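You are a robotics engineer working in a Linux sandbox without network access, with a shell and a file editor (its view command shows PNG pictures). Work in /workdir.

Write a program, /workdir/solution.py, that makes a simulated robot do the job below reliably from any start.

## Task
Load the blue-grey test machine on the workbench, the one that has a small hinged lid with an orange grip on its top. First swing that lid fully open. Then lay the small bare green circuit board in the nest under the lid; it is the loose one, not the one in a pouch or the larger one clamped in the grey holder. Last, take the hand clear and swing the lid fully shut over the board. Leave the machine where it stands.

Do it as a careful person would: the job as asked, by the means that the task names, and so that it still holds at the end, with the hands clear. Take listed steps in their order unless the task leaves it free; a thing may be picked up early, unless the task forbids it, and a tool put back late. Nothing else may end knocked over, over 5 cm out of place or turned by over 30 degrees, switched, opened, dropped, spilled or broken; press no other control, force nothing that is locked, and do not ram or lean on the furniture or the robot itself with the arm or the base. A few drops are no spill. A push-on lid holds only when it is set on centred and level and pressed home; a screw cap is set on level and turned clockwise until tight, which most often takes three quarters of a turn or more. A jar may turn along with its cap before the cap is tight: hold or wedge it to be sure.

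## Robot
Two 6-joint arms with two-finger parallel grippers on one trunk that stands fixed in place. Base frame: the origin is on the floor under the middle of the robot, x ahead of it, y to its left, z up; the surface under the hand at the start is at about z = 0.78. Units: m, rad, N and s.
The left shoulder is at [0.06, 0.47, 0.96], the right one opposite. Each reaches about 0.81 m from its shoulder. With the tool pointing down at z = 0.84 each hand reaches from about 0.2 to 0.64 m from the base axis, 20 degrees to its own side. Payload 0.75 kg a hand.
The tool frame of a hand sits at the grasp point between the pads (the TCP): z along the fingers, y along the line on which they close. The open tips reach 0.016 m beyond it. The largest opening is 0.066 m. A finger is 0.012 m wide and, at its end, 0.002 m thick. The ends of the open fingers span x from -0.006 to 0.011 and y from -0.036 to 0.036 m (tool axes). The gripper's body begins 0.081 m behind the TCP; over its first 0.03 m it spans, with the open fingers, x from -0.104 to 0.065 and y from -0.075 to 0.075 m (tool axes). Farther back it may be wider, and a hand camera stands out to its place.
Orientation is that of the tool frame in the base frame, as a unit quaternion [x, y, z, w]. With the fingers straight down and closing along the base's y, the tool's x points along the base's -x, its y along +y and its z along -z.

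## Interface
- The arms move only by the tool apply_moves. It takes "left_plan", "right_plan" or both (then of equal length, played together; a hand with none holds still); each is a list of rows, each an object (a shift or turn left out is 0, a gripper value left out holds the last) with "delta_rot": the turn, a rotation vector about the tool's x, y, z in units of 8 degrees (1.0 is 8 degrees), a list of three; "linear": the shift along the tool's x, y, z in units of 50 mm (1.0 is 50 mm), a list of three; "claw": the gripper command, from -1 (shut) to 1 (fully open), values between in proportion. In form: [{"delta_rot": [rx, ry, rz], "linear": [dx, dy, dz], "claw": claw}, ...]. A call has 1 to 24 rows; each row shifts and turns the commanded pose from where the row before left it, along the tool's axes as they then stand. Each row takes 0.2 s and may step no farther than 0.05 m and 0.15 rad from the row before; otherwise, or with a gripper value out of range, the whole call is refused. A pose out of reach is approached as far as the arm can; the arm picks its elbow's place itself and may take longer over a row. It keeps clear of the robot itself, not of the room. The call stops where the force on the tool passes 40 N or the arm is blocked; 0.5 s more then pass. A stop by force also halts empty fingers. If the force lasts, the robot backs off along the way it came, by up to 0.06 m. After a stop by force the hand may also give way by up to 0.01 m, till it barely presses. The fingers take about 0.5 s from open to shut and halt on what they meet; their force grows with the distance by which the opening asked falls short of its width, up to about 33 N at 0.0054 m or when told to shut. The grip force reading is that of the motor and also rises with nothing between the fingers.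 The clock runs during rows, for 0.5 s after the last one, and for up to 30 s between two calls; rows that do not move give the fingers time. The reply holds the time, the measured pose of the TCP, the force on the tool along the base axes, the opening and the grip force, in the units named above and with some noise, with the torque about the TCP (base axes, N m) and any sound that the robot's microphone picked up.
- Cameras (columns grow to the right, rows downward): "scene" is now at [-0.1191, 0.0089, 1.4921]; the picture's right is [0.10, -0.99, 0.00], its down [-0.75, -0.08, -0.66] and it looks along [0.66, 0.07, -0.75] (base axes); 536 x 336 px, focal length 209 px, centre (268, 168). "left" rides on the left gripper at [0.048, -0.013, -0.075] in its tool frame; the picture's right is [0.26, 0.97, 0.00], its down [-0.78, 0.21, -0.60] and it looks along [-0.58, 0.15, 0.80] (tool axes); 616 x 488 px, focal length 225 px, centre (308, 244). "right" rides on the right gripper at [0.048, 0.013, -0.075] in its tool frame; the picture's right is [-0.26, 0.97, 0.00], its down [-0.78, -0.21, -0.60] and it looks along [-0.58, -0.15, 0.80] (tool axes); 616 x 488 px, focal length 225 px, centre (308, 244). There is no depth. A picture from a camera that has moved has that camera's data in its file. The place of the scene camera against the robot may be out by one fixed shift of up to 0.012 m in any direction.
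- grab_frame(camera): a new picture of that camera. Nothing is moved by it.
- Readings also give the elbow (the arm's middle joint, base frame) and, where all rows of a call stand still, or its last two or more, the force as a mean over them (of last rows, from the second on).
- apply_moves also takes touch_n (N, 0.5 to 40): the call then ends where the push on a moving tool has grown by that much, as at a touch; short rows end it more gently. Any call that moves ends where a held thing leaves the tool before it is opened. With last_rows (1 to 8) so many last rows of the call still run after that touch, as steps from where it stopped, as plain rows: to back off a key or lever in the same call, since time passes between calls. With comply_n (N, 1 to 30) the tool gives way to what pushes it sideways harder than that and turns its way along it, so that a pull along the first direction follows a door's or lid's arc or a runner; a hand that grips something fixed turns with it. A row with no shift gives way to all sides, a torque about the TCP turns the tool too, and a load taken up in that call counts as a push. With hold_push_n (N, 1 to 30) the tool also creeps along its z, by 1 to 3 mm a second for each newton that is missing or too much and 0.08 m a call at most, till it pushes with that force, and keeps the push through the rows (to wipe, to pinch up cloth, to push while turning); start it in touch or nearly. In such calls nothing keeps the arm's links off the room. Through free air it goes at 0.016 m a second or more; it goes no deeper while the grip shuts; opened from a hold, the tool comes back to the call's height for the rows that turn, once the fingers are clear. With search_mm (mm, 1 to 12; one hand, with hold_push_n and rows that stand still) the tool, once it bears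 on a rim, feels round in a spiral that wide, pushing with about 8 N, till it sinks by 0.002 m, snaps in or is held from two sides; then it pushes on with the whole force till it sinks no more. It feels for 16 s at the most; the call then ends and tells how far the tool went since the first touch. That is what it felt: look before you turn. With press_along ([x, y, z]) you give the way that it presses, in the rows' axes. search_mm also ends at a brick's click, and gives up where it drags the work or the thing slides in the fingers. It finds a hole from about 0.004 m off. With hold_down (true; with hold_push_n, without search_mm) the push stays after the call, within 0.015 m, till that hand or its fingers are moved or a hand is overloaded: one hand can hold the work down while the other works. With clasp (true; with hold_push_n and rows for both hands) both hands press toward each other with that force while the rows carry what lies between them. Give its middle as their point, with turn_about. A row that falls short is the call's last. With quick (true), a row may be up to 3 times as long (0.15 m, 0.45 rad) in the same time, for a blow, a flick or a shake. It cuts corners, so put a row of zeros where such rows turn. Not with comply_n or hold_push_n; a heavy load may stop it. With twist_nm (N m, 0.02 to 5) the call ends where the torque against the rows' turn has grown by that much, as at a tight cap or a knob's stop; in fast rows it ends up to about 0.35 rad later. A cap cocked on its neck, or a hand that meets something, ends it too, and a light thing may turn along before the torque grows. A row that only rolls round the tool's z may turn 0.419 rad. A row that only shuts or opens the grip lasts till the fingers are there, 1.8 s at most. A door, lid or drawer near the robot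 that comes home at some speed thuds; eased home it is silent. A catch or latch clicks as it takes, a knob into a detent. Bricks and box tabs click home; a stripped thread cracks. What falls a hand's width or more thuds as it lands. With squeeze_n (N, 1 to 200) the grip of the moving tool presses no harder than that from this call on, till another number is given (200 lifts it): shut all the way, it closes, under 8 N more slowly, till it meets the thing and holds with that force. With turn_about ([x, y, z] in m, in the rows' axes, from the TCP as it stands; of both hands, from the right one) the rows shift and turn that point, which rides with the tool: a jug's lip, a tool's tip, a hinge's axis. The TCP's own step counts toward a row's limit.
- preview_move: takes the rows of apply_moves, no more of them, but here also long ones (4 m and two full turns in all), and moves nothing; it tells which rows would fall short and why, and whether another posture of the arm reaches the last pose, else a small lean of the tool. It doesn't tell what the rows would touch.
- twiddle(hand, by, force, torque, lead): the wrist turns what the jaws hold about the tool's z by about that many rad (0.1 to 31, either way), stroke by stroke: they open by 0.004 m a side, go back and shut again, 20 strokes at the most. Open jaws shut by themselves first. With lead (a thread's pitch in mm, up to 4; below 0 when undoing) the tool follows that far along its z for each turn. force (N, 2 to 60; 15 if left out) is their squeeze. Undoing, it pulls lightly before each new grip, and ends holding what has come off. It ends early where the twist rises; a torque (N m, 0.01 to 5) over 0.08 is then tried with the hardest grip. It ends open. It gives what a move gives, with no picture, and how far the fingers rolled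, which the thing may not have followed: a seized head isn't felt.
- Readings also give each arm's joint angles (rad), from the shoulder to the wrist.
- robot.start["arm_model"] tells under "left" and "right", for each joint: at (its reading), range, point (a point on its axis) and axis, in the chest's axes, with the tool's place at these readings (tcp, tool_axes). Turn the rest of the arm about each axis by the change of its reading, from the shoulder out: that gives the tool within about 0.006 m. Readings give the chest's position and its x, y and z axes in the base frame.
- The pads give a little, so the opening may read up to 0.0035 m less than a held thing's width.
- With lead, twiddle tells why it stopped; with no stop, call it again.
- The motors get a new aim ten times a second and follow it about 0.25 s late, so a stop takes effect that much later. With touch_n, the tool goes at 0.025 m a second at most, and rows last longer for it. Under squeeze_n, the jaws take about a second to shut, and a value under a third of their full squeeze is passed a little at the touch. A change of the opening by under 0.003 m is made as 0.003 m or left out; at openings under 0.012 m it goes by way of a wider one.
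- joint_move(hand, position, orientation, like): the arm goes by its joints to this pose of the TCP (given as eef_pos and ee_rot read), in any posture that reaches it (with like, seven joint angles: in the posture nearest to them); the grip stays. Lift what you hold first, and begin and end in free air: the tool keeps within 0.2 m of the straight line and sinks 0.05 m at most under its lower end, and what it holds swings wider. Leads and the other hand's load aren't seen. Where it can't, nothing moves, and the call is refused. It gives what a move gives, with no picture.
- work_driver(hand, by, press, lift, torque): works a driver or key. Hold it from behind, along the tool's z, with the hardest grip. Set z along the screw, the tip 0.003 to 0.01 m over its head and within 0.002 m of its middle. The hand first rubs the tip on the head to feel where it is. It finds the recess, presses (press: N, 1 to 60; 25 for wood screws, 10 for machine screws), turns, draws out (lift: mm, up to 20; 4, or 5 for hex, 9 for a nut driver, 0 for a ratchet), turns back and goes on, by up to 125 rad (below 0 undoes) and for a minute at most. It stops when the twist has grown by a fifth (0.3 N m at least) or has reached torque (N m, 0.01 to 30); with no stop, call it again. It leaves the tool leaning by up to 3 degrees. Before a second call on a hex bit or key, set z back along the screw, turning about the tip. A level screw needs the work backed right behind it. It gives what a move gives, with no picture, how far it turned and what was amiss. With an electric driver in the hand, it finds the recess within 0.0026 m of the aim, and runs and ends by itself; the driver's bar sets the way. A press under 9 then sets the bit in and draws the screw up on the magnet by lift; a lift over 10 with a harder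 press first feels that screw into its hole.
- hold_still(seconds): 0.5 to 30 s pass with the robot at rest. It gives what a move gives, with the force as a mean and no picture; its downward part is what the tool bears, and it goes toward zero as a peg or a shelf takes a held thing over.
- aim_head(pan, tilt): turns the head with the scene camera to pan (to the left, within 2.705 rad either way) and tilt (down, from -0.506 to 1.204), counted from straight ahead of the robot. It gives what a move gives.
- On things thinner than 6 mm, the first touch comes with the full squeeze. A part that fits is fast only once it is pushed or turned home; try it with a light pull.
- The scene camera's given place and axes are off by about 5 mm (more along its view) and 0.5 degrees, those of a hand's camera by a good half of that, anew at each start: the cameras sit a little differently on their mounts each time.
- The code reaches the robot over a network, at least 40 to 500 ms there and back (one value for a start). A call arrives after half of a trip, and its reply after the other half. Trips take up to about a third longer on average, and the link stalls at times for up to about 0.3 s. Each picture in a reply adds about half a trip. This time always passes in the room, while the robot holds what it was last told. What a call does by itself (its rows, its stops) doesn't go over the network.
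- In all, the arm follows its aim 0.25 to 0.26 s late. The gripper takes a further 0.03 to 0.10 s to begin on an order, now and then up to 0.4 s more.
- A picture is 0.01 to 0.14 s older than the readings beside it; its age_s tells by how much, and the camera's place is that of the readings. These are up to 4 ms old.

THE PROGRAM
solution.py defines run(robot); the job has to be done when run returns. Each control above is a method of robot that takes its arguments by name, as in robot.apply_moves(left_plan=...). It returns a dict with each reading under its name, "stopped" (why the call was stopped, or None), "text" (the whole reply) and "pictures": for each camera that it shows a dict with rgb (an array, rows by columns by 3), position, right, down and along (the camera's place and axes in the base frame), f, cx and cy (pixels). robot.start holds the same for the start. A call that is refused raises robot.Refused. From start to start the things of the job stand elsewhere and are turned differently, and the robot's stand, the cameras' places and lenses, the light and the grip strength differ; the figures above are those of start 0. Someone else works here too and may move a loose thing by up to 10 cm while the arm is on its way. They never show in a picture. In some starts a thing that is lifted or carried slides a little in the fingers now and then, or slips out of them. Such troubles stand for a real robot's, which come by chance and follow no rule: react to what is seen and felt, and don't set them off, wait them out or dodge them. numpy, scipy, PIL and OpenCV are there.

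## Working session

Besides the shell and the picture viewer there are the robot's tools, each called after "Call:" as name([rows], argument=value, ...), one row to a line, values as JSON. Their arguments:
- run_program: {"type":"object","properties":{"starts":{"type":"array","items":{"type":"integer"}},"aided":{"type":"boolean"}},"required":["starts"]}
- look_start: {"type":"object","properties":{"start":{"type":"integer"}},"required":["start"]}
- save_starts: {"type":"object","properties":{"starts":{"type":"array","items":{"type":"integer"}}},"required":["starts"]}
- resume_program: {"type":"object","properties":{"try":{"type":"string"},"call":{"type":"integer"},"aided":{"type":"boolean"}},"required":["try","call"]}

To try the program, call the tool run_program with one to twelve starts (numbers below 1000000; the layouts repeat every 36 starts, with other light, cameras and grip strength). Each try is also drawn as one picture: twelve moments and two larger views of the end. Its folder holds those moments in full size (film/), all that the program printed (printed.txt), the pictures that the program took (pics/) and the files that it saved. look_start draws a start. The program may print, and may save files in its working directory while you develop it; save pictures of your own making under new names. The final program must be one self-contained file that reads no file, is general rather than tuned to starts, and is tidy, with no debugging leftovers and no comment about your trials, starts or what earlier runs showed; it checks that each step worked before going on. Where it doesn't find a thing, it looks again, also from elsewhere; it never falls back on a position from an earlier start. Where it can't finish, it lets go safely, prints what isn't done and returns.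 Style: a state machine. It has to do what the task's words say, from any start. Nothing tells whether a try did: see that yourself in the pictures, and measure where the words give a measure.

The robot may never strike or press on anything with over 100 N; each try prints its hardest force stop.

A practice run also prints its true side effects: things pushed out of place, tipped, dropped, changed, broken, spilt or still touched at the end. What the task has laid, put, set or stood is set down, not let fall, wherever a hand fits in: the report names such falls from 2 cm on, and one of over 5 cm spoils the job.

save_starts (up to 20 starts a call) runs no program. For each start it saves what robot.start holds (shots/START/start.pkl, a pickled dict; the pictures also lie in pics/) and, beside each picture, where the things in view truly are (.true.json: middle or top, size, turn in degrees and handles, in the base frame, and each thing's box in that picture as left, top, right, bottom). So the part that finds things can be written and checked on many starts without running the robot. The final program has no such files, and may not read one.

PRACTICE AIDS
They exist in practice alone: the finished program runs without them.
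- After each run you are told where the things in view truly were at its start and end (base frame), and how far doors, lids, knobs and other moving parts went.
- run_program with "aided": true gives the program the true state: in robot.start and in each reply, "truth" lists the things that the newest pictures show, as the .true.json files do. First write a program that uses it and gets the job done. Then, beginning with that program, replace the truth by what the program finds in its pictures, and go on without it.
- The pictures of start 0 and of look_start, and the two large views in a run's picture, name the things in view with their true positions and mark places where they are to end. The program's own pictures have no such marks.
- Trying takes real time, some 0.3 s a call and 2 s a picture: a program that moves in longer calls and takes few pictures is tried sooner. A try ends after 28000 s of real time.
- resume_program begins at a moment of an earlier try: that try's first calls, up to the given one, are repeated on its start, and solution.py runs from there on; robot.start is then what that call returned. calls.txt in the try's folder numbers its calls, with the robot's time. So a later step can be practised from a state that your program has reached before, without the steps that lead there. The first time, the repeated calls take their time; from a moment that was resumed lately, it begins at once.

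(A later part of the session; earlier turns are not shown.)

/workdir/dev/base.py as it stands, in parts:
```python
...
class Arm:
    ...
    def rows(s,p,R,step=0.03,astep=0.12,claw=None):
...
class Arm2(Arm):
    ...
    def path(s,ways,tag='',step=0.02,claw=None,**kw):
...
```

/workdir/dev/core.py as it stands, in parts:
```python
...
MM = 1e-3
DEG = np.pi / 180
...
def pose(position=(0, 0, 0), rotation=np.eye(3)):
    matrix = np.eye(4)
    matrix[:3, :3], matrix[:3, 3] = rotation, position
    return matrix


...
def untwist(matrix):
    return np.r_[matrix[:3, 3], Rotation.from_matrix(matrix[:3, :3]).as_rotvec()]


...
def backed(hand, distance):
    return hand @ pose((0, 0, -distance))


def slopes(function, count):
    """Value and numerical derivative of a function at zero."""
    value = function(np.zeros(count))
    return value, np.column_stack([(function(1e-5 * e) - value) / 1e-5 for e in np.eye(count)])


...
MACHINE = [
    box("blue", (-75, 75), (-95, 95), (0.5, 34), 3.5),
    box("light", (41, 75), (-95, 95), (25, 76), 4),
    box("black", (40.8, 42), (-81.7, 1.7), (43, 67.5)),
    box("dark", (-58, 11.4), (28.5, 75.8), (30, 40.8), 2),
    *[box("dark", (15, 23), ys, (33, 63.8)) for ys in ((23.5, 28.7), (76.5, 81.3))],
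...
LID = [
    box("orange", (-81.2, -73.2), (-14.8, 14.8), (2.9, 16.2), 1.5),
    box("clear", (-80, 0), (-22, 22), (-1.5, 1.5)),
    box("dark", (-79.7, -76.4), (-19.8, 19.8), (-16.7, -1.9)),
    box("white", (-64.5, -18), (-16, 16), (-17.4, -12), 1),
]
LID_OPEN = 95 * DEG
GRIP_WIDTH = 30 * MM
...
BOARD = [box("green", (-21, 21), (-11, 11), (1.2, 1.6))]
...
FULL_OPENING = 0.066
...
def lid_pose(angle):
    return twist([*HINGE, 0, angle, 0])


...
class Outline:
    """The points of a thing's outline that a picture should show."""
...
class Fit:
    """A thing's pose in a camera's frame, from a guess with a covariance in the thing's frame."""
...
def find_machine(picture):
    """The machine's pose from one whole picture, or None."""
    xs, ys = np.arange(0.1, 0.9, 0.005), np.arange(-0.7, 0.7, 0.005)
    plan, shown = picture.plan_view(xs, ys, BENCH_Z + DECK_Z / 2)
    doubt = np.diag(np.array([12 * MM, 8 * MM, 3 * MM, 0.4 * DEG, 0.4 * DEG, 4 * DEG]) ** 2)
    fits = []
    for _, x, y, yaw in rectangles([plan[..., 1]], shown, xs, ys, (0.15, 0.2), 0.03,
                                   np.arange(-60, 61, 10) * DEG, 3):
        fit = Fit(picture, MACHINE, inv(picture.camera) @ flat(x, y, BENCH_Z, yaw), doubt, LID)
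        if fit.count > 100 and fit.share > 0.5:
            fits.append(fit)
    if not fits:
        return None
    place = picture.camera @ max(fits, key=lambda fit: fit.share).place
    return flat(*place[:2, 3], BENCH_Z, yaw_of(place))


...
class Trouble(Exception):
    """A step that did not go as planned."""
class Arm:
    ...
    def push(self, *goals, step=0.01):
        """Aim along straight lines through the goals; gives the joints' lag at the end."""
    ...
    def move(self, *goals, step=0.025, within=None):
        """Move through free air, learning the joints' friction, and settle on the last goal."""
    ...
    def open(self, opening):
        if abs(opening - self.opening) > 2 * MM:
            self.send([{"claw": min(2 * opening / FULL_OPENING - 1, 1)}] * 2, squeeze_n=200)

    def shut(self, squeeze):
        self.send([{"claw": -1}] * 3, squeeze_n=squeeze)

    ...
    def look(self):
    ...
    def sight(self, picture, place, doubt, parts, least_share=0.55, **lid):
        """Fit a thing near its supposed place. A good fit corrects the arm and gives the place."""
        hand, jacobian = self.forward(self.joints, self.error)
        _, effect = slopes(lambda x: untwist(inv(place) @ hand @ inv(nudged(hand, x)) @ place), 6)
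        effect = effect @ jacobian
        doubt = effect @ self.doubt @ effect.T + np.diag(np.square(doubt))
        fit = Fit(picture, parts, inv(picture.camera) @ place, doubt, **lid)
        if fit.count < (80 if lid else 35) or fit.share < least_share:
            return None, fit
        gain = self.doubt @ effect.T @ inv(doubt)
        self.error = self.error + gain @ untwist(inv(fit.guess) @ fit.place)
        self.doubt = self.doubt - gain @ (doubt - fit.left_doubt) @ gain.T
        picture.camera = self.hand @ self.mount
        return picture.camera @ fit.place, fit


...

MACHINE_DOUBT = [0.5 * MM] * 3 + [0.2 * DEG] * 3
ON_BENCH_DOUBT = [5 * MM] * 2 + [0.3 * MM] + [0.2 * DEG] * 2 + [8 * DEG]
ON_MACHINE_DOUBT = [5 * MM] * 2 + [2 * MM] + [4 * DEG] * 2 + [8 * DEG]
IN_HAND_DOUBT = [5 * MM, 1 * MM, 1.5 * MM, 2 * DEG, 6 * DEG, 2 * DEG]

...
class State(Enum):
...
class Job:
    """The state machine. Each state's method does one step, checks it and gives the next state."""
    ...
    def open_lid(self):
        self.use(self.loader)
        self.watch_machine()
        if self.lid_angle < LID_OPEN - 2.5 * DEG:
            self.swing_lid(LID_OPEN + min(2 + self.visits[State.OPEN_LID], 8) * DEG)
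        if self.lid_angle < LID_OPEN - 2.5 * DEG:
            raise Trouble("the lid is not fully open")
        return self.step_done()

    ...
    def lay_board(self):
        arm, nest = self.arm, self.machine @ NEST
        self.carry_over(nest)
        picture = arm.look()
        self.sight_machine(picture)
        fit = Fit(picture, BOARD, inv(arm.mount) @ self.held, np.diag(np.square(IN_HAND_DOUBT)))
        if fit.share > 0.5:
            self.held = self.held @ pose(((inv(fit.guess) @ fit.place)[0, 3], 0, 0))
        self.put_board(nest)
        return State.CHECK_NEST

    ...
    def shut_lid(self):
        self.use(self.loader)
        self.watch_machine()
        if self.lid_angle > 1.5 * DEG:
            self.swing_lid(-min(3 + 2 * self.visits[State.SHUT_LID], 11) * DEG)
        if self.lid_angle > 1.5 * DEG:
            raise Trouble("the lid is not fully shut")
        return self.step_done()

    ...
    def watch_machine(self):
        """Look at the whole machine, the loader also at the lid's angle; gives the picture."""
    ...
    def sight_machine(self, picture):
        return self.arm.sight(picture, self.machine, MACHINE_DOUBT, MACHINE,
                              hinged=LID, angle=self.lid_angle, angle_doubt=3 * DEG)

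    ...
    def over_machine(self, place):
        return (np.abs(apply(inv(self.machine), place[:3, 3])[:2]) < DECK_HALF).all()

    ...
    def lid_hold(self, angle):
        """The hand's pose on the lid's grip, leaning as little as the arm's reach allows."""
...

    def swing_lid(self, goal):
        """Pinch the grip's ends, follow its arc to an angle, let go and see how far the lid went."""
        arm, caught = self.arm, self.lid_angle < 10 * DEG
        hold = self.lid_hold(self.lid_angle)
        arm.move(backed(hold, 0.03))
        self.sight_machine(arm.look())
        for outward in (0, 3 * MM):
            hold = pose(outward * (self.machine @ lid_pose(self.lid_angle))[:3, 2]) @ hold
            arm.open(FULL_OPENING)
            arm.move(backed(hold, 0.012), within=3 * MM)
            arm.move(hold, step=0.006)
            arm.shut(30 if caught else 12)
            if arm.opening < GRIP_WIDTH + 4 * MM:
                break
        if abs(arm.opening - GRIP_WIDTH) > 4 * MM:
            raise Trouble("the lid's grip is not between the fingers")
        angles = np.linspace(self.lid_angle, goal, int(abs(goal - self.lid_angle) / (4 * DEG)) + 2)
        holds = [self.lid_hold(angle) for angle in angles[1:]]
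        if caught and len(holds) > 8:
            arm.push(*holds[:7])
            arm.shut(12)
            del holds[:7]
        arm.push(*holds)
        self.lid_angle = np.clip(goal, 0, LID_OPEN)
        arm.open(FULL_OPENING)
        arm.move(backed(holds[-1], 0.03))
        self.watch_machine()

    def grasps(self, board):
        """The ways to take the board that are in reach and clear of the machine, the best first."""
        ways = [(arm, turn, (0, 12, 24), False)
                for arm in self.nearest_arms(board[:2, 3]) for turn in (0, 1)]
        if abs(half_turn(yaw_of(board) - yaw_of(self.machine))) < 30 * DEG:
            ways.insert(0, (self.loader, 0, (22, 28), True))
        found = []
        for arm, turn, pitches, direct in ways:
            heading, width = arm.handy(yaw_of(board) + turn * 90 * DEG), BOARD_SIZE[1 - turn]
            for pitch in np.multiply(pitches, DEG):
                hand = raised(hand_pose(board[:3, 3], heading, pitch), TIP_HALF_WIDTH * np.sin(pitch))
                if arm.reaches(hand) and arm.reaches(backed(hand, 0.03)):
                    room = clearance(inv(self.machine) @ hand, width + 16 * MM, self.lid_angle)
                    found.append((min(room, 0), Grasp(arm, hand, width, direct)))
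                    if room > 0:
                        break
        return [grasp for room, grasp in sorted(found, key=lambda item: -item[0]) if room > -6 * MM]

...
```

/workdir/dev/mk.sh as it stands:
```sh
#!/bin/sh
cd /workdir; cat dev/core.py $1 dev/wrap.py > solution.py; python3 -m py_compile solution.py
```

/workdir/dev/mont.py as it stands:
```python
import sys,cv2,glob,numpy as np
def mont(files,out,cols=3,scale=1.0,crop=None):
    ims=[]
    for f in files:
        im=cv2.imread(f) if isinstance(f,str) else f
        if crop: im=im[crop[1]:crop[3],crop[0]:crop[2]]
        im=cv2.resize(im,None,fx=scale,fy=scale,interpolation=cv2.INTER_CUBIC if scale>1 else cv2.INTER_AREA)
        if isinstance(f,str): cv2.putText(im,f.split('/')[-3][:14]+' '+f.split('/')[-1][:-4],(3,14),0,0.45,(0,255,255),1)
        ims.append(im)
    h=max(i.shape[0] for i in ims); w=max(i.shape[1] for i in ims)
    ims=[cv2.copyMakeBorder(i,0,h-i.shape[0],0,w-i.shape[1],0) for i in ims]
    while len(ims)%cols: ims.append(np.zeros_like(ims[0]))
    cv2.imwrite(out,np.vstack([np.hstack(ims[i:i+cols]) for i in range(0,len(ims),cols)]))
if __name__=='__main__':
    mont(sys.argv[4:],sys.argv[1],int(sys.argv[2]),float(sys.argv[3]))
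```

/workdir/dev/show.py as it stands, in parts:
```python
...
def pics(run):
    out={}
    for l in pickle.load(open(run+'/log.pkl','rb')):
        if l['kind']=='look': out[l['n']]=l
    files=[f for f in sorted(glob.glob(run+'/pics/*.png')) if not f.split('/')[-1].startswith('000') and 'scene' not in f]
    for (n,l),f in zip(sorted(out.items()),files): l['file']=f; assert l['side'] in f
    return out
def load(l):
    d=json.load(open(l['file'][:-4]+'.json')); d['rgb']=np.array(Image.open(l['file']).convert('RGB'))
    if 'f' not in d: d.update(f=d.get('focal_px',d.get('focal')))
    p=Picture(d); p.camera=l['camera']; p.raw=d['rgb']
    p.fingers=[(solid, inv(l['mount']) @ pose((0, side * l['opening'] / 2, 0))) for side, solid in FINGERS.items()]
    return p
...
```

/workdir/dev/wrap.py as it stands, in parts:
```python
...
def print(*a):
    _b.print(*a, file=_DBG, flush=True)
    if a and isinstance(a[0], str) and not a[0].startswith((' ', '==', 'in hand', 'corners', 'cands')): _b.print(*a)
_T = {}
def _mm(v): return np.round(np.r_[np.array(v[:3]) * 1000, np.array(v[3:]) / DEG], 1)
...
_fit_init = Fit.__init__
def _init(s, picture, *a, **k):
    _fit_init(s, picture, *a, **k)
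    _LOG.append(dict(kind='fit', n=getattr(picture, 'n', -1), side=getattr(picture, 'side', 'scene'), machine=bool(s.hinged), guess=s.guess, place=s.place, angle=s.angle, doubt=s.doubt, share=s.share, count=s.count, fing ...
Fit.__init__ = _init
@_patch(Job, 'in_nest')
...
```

```bash
cd /workdir; awk '/== LAY_BOARD/{p=1} p{print}' runs/016_start45/debug.txt | grep -v "mount\|stops so far" | cut -c1-215 | head -20; cat dev/show.py
```

```text
== LAY_BOARD call 82 t 145.2
   [83 t146.4] left -> [315.6  51.8 804.2] miss [ 0.5 -2.8  1.5 -0.5 -0.   0.1] w 21.2 F [6.3, -17.3, -5.6]
   [84 t147.5] left -> [315.6  51.8 840.9] miss [ 0.4  1.4  0.5 -0.2  0.1  0.5] w 21.2 F [-0.7, 1.7, -8.8]
   [85 t149.4] left -> [418.6  50.3 840.9] miss [ 0.6 -2.2 -2.1  0.4  0.2 -0. ] w 21.2 F [-11.2, 16.6, 0.7]
   [86] sight left machine share 0.77 n 171 lid 95.8 innov [-3.1  1.4 -2.8  0.4 -0.  -0.1] dhand [ 2.8 -1.   2.3 -0.4 -0.   0.1] err [ 9.2 -7.8  0.3  0.5 -2.2 -1.4] at [439.7  -2.1 779.9] yaw -0.9 0.4s
   put held [   9.4    0.    -1.7    0.  -158.    -0. ] last fit [-9.4 -0.2 -5.2  0.9 32.4  0.8] 0.63
   [87 t151.2] left -> [427.9  50.1 830.9] miss [ 1.1 -1.8 -0.6 -0.1  0.1 -0.3] w 21.2 F [-2.2, 2.1, 4.4]
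   [88 t152.1] left -> [427.9  50.1 830.9] miss [-0.4  0.2 -4.5  0.4  0.5 -0.2] w 21.2 F [13.0, -16.7, -4.5]
   [89 t153.0] left -> [427.9  50.1 830.9] miss [-1.7  0.1 -3.7 -0.   0.3 -0.2] w 21.2 F [12.7, -18.9, -4.3]
   [90 t154.0] left -> [427.9  50.1 817.4] miss [-0.1 -0.2  1.3  0.2 -0.2 -0.1] w 21.2 F [-1.0, 0.9, 7.1]
   [91 t154.9] left -> [427.9  50.1 814.4] miss [-0.1 -0.2  4.2 -0.  -0.2  0.1] w 21.2 F [0.3, 0.5, 8.6]
   SET DOWN at -0.3
   [93 t157.5] left -> [422.   49.5 851.6] miss [ 0.2 -2.3 -1.2 -0.4  0.3 -0.1] w 32.2 F [2.5, -1.2, -7.9]
== CHECK_NEST call 93 t 157.5
   [94 t159.0] left -> [385.6  50.8 925. ] miss [-0.8  0.4 -1.   0.1 -0.1 -0.3] w 32.2 F [0.0, 0.8, -8.6]
   [96] sight left machine share 0.83 n 442 lid 95.2 innov [ 1.1 -0.3 -0.3 -0.3 -0.3 -0.3] dhand [-0.6 -0.6  0.8  0.3  0.3  0.3] err [10.  -7.2  0.6  0.9 -2.1 -0.5] at [439.8  -2.  779.9] yaw -0.9 0.8s
   [96] sight left machine share 0.83 n 442 lid 95.3 innov [ 0.1  0.  -0.1 -0.1 -0.1 -0. ] dhand [ 0.1 -0.2  0.1  0.1  0.1  0. ] err [10.1 -7.4  0.7  1.  -2.  -0.5] at [439.8  -2.  780. ] yaw -0.9 0.7s
   LID MEASURED 95.3
   [96] sight left board share 1.00 n 110 lid 0.0 innov [-5.4 -0.6  1.3  1.5  0.5  5.8] dhand [ 0.   0.  -0.1 -0.  -0.  -0. ] err [10.1 -7.4  0.6  1.  -2.  -0.5] at [427.7  49.7 818.3] yaw -0.2 0.1s
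   in_nest True [ 9.1 -0.4  0.   0.   0.   0.7]
"""draw the fits of a run: show.py run n1 n2 ... (call numbers) -> v/fit.png"""
import sys,pickle,glob,json; sys.path.insert(0,'dev')
from core import *
from mont import mont
from PIL import Image
def pics(run):
    out={}
    for l in pickle.load(open(run+'/log.pkl','rb')):
        if l['kind']=='look': out[l['n']]=l
    files=[f for f in sorted(glob.glob(run+'/pics/*.png')) if not f.split('/')[-1].startswith('000') and 'scene' not in f]
    for (n,l),f in zip(sorted(out.items()),files): l['file']=f; assert l['side'] in f
    return out
def load(l):
    d=json.load(open(l['file'][:-4]+'.json')); d['rgb']=np.array(Image.open(l['file']).convert('RGB'))
    if 'f' not in d: d.update(f=d.get('focal_px',d.get('focal')))
    p=Picture(d); p.camera=l['camera']; p.raw=d['rgb']
    p.fingers=[(solid, inv(l['mount']) @ pose((0, side * l['opening'] / 2, 0))) for side, solid in FINGERS.items()]
    return p
if __name__=='__main__':
    run='runs/'+sys.argv[1]; P=pics(run); log=pickle.load(open(run+'/log.pkl','rb')); ims=[]
    for n in map(int,sys.argv[2:]):
        p=load(P[n]); im=np.ascontiguousarray(p.raw[...,::-1])
        for f in log:
            if f['kind']=='fit' and f['n']==n:
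                o=Outline(p,MACHINE if f['machine'] else BOARD,LID if f['machine'] else (),f['place'],f['angle'],3*MM)
                for x in o.pixels: im[int(round(x[1])),int(round(x[0]))]=(0,0,255) if f['machine'] else (255,0,255)
        cv2.putText(im,f'{sys.argv[1]} {n}',(3,14),0,0.5,(255,0,0),1); ims.append(im)
    mont(ims,'v/fit.png',min(3,len(ims)),1.0 if len(ims)>2 else 1.5)
```

```bash
cd /workdir; cat > dev/inhand.py <<'E'
import sys,glob,pickle; sys.path.insert(0,'dev')
from show import *
ims=[]
for run in sys.argv[1:]:
    run='runs/'+run; P=pics(run); log=pickle.load(open(run+'/log.pkl','rb'))
    for f in log:
        if f['kind']=='fit' and not f['machine'] and abs(f['doubt'][4,4]-(6*DEG)**2)<1e-6:
            p=load(P[f['n']]); im=np.ascontiguousarray(p.raw[...,::-1])[140:300,230:390]
            im=cv2.resize(im,None,fx=2.5,fy=2.5,interpolation=cv2.INTER_CUBIC)
            for pl,c in((f['guess'],(255,0,0)),(f['place'],(255,0,255))):
                for x in Outline(p,BOARD,(),pl,0,2*MM).pixels: cv2.circle(im,tuple(int(v) for v in (x-(230,140)+.5)*2.5),1,c,-1)
            cv2.putText(im,run[5:]+' %.2f'%f['share'],(3,14),0,0.5,(255,255,255),1); ims.append(im)
while len(ims)%4: ims.append(ims[0]*0)
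cv2.imwrite('v/a.png',np.vstack([np.hstack(ims[i:i+4]) for i in range(0,len(ims),4)]))
E
python3 dev/inhand.py 016_start{42,45,46,47,49,56,58,59}
```

```text
(no output)
```

View /workdir/v/a.png

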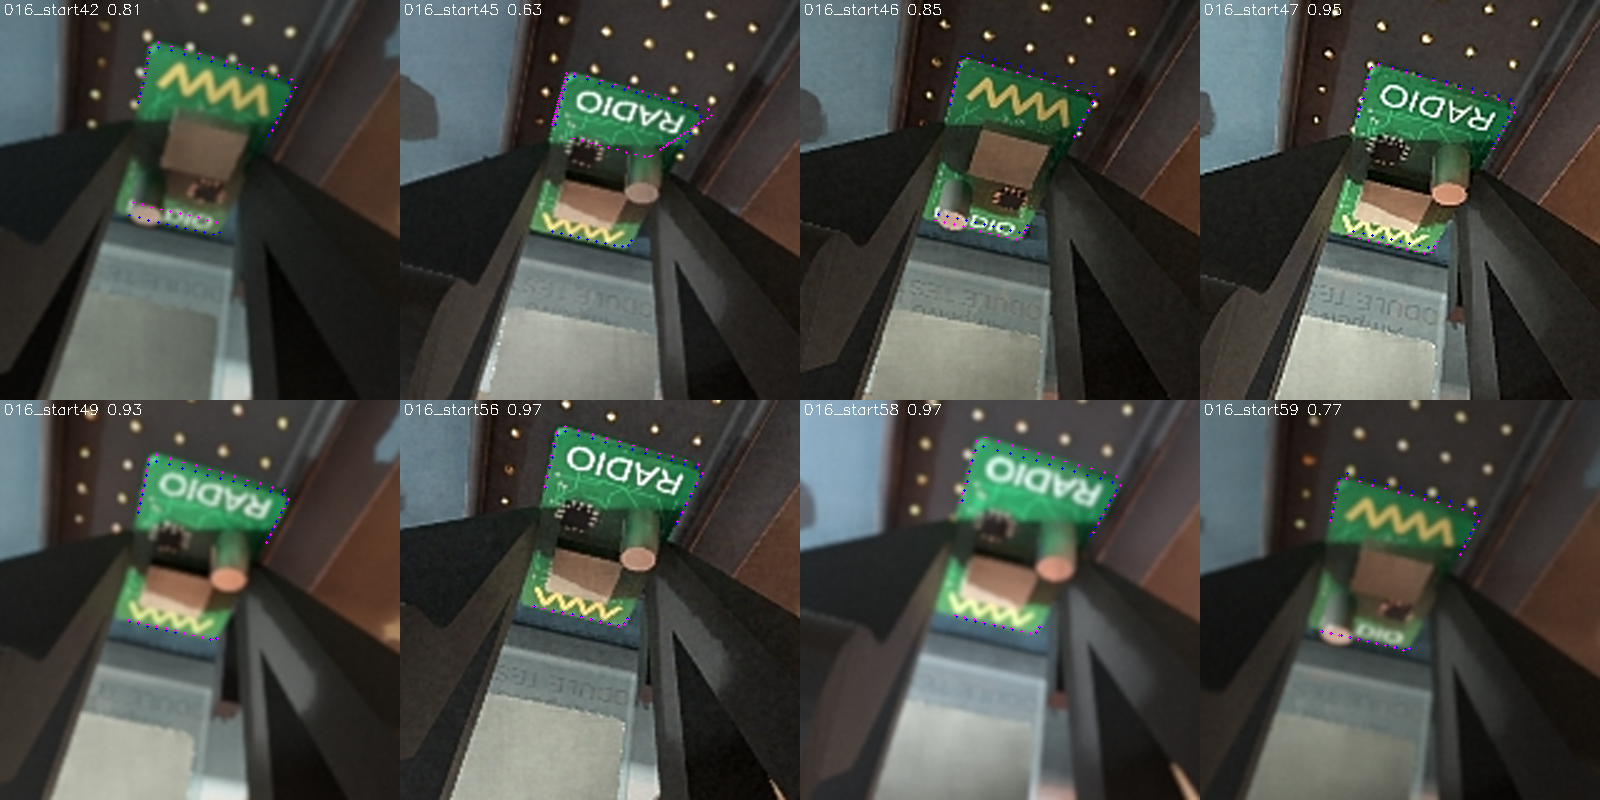

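```bash
cd /workdir; python3 - <<'E'
import re
s=open('dev/core.py').read()
def rep(a,b,n=1):
    global s
    assert s.count(a)==n,(a,s.count(a)); s=s.replace(a,b)
rep("IN_HAND_DOUBT = [5 * MM, 1 * MM, 1.5 * MM, 2 * DEG, 6 * DEG, 2 * DEG]",
    "IN_HAND_DOUBT = [3 * MM, 0.7 * MM, 0.7 * MM, 1 * DEG, 2 * DEG, 1.5 * DEG]\nSWING_DOUBT = [3 * MM] * 3 + [1 * DEG] * 3")
rep("self.swing_lid(LID_OPEN + min(2 + self.visits[State.OPEN_LID], 8) * DEG)","self.swing_lid(LID_OPEN, min(0.5 + self.visits[State.OPEN_LID], 6) * DEG)")
rep("self.swing_lid(-min(3 + 2 * self.visits[State.SHUT_LID], 11) * DEG)","self.swing_lid(0.0, -min(2 + 2 * self.visits[State.SHUT_LID], 11) * DEG)")
a=s.index("    def swing_lid("); b=s.index("    def grasps(")
s=s[:a]+'''    def pinch_lid(self, squeeze):
        """Take the lid's grip by its ends, farther out if the fingers meet the plate."""
        arm, hold = self.arm, self.lid_hold(self.lid_angle)
        arm.move(backed(hold, 0.03))
        self.sight_machine(arm.look())
        for outward in (0, 3 * MM):
            hold = pose(outward * (self.machine @ lid_pose(self.lid_angle))[:3, 2]) @ hold
            arm.open(FULL_OPENING)
            arm.move(backed(hold, 0.012), within=3 * MM)
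            arm.move(hold, step=0.006)
            arm.shut(squeeze)
            if abs(arm.opening - GRIP_WIDTH) < 4 * MM:
                return
        raise Trouble("the lid's grip is not between the fingers")

    def follow_arc(self, goal):
        angles = np.linspace(self.lid_angle, goal, int(abs(goal - self.lid_angle) / (4 * DEG)) + 2)
        self.arm.push(*map(self.lid_hold, angles[1:]))
        self.lid_angle = np.clip(goal, 0, LID_OPEN)

    def swing_lid(self, goal, beyond):
        """Swing the lid to a stop, aiming a little beyond it, let go and see how far it went."""
        arm, caught = self.arm, self.lid_angle < 10 * DEG < goal
        self.pinch_lid(30 if caught else 12)
        if caught:
            self.follow_arc(27 * DEG)
            arm.shut(12)
        lag = 0.0
        if abs(goal - self.lid_angle) > 12 * DEG:
            # The grip creeps between the fingers, so the last of the way is measured by sight.
            self.follow_arc(goal - np.sign(beyond) * 8 * DEG)
            picture = arm.look()
            fit = Fit(picture, MACHINE, inv(picture.camera) @ self.machine, SWING_DOUBT,
                      LID, self.lid_angle, 5 * DEG)
            lag = np.clip(self.lid_angle - fit.angle, -8 * DEG, 8 * DEG) if fit.share > 0.55 else 0.0
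        self.follow_arc(goal + lag + beyond)
        arm.open(FULL_OPENING)
        arm.move(backed(arm.hand, 0.03))
        self.watch_machine()

'''+s[b:]
rep("IN_HAND_DOUBT = [3 * MM, 0.7 * MM, 0.7 * MM, 1 * DEG, 2 * DEG, 1.5 * DEG]\nSWING_DOUBT = [3 * MM] * 3 + [1 * DEG] * 3",
    "IN_HAND_DOUBT = spread(3 * MM, 0.7 * MM, 0.7 * MM, 1 * DEG, 2 * DEG, 1.5 * DEG)\nSWING_DOUBT = spread(3 * MM, 3 * MM, 3 * MM, 1 * DEG, 1 * DEG, 1 * DEG)")
rep("MACHINE_DOUBT = [0.5 * MM] * 3 + [0.2 * DEG] * 3","MACHINE_DOUBT = spread(0.5 * MM, 0.5 * MM, 0.5 * MM, 0.2 * DEG, 0.2 * DEG, 0.2 * DEG)")
rep("ON_BENCH_DOUBT = [5 * MM] * 2 + [0.3 * MM] + [0.2 * DEG] * 2 + [8 * DEG]","ON_BENCH_DOUBT = spread(5 * MM, 5 * MM, 0.3 * MM, 0.2 * DEG, 0.2 * DEG, 8 * DEG)")
rep("ON_MACHINE_DOUBT = [5 * MM] * 2 + [2 * MM] + [4 * DEG] * 2 + [8 * DEG]","ON_MACHINE_DOUBT = spread(5 * MM, 5 * MM, 2 * MM, 4 * DEG, 4 * DEG, 8 * DEG)")
rep("np.diag(np.square(IN_HAND_DOUBT))","IN_HAND_DOUBT")
rep("effect @ self.doubt @ effect.T + np.diag(np.square(doubt))","effect @ self.doubt @ effect.T + doubt")
rep("doubt = np.diag(np.array([12 * MM, 8 * MM, 3 * MM, 0.4 * DEG, 0.4 * DEG, 4 * DEG]) ** 2)","doubt = spread(12 * MM, 8 * MM, 3 * MM, 0.4 * DEG, 0.4 * DEG, 4 * DEG)")
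rep('''def slopes(function, count):''','''def spread(*deviations):
    """The covariance of independent errors."""
    return np.diag(np.square(deviations))


def slopes(function, count):''')
open('dev/core.py','w').write(s)
w=open('dev/wrap.py').read()
w=w.replace("    _fit_init(s, picture, *a, **k)\n","    _fit_init(s, picture, *a, **k)\n    if s.doubt is SWING_DOUBT: print(f'   SWING FIT share {s.share:.2f} n {s.count} guess {a[4]/DEG:.1f} lid {s.angle/DEG:.1f}', _mm(untwist(inv(s.guess) @ s.place)))\n")
open('dev/wrap.py','w').write(w)
E
cat > dev/t8.py <<'E'
"""refit all in-hand pictures with the current prior"""
import sys,glob,pickle; sys.path.insert(0,'dev')
from show import *
np.set_printoptions(precision=1,suppress=True)
for run in sorted(glob.glob('runs/01[356]_*')):
    try: P=pics(run); log=pickle.load(open(run+'/log.pkl','rb'))
    except Exception as e: print(run,'skip'); continue
    for f in log:
        if f['kind']=='fit' and not f['machine'] and abs(f['doubt'][4,4]-(6*DEG)**2)<1e-6:
            p=load(P[f['n']]); out=[]
            for dx in (0,0,-6,6):
                g=f['guess']@pose((dx*MM,0,0)); fit=Fit(p,BOARD,g,IN_HAND_DOUBT); u=untwist(inv(f['guess'])@fit.place); out.append('%.1f/%.0f(%.2f)'%(u[0]*1000,u[4]/DEG,fit.share))
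            print(run[5:],out)
E
python3 dev/t8.py
```

```text
013_start0 ['-0.6/4(0.80)', '-0.7/4(0.80)', '-0.9/4(0.80)', '-0.4/3(0.81)']
013_start16 ['-0.8/-1(0.86)', '-0.8/-1(0.86)', '-1.0/-1(0.79)', '-0.2/-2(0.83)']
013_start24 ['-0.1/0(0.66)', '-0.1/0(0.66)', '-0.4/1(0.66)', '0.1/-0(0.66)']
013_start31 ['-1.3/4(0.68)', '-1.3/3(0.69)', '-1.5/4(0.68)', '-1.0/3(0.69)']
013_start5 ['-0.1/1(0.61)', '-0.1/1(0.61)', '-0.3/1(0.61)', '0.2/0(0.62)']
015_start1 ['0.5/-1(0.86)', '0.5/-1(0.86)', '0.2/-1(0.86)', '0.8/-1(0.86)']
015_start14 ['0.8/-1(0.97)', '0.8/-1(0.97)', '0.6/-1(0.97)', '1.2/-1(0.97)']
015_start19 ['1.2/-2(0.90)', '1.2/-2(0.90)', '0.8/-2(0.88)', '1.5/-2(0.88)']
015_start2 ['-1.0/-1(0.96)', '-1.0/-1(0.96)', '-1.3/-1(0.96)', '-0.8/-1(0.96)']
015_start21 ['-1.7/-1(0.98)', '-1.7/-1(0.98)', '-2.0/-1(0.98)', '-1.5/-1(0.96)']
015_start30 ['-0.5/-1(0.91)', '-0.5/-1(0.91)', '-0.7/-1(0.91)', '-0.2/-1(0.93)']
015_start4 ['-1.3/5(0.91)', '-1.3/5(0.90)', '-1.6/5(0.88)', '-1.0/4(0.91)']
016_start42 ['-1.8/4(0.76)', '-1.0/-1(0.81)', '-2.0/4(0.76)', '-1.6/3(0.75)']
016_start45 ['-0.6/-1(0.90)', '-0.6/-1(0.90)', '-0.8/-1(0.91)', '-0.3/-2(0.90)']
016_start46 ['0.1/4(0.81)', '1.4/-1(0.85)', '-0.2/4(0.81)', '1.6/-2(0.85)']
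016_start47 ['0.5/-2(0.95)', '0.5/-2(0.95)', '0.0/-1(0.95)', '0.9/-2(0.86)']
016_start49 ['-1.3/-0(0.93)', '-1.3/-0(0.93)', '-1.5/-0(0.93)', '-1.1/-1(0.95)']
016_start56 ['-0.8/-1(0.97)', '-0.8/-1(0.97)', '-1.0/-1(0.97)', '-0.6/-1(0.97)']
016_start58 ['-1.6/-1(0.97)', '-1.6/-1(0.97)', '-1.7/-1(0.97)', '-1.4/-1(0.97)']
016_start59 ['0.2/1(0.77)', '0.2/1(0.77)', '0.0/1(0.77)', '0.6/1(0.77)']
```

```bash
cd /workdir; cat > dev/inject.py <<'E'


# ================= development only: let the board go on its way to the nest, to practise the recovery
_DROPS = dict(left=3, lo=-0.100, hi=-0.040, halt=True)
class _Halt(BaseException): pass
_carry = Job.carry
def _carry_inj(s, *hands, within=None):
    arm = s.arm; goal = hands[-1]
    if _DROPS['left'] and s.over_machine(goal) and not s.over_machine(arm.hand):
        _DROPS['left'] -= 1
        rng = _DROPS.setdefault('rng', np.random.default_rng(int(s.robot.start['pictures']['scene']['rgb'].sum())))
        x = rng.uniform(_DROPS['lo'], _DROPS['hi'])
        x0, x1 = [(inv(s.machine) @ h)[0, 3] for h in (arm.hand, goal)]
        send = arm.send
        def send2(rows, **k):
            i = int(np.clip(round((x - x0) / (x1 - x0) * len(rows) + 0.3), 0, len(rows) - 1))
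            for r in rows[i:]: r['claw'] = -0.05
            print(f'INJECT x {x*1000:.0f} row {i} of {len(rows)}')
            send(rows, **k)
        arm.send = send2
        try: arm.move(goal, step=0.014)
        finally: del arm.send; s.board = arm.hand @ s.held
        r = s.robot.grab_frame(camera='scene'); t = _T.get('radio module'); m = _T.get('module tester')
        if t:
            print('DROPPED call', s.robot.n, 'at', np.round((np.array(t['centre']) - [*m['centre'][:2], 0.78]) * 1000), 'yaw', t['yaw'] + 90, 'tilt', t['tilt'], 'z', t.get('foot_top_z'))
            if _DROPS['halt'] and t['tilt'] > 25: raise _Halt
        raise Trouble('injected slip')
    return _carry(s, *hands, within=within)
Job.carry = _carry_inj
_run0 = run
def run(robot):
    try: _run0(robot)
    except _Halt: pass
E
sh dev/mk.sh dev/inject.py
```

```text
(no output)
```

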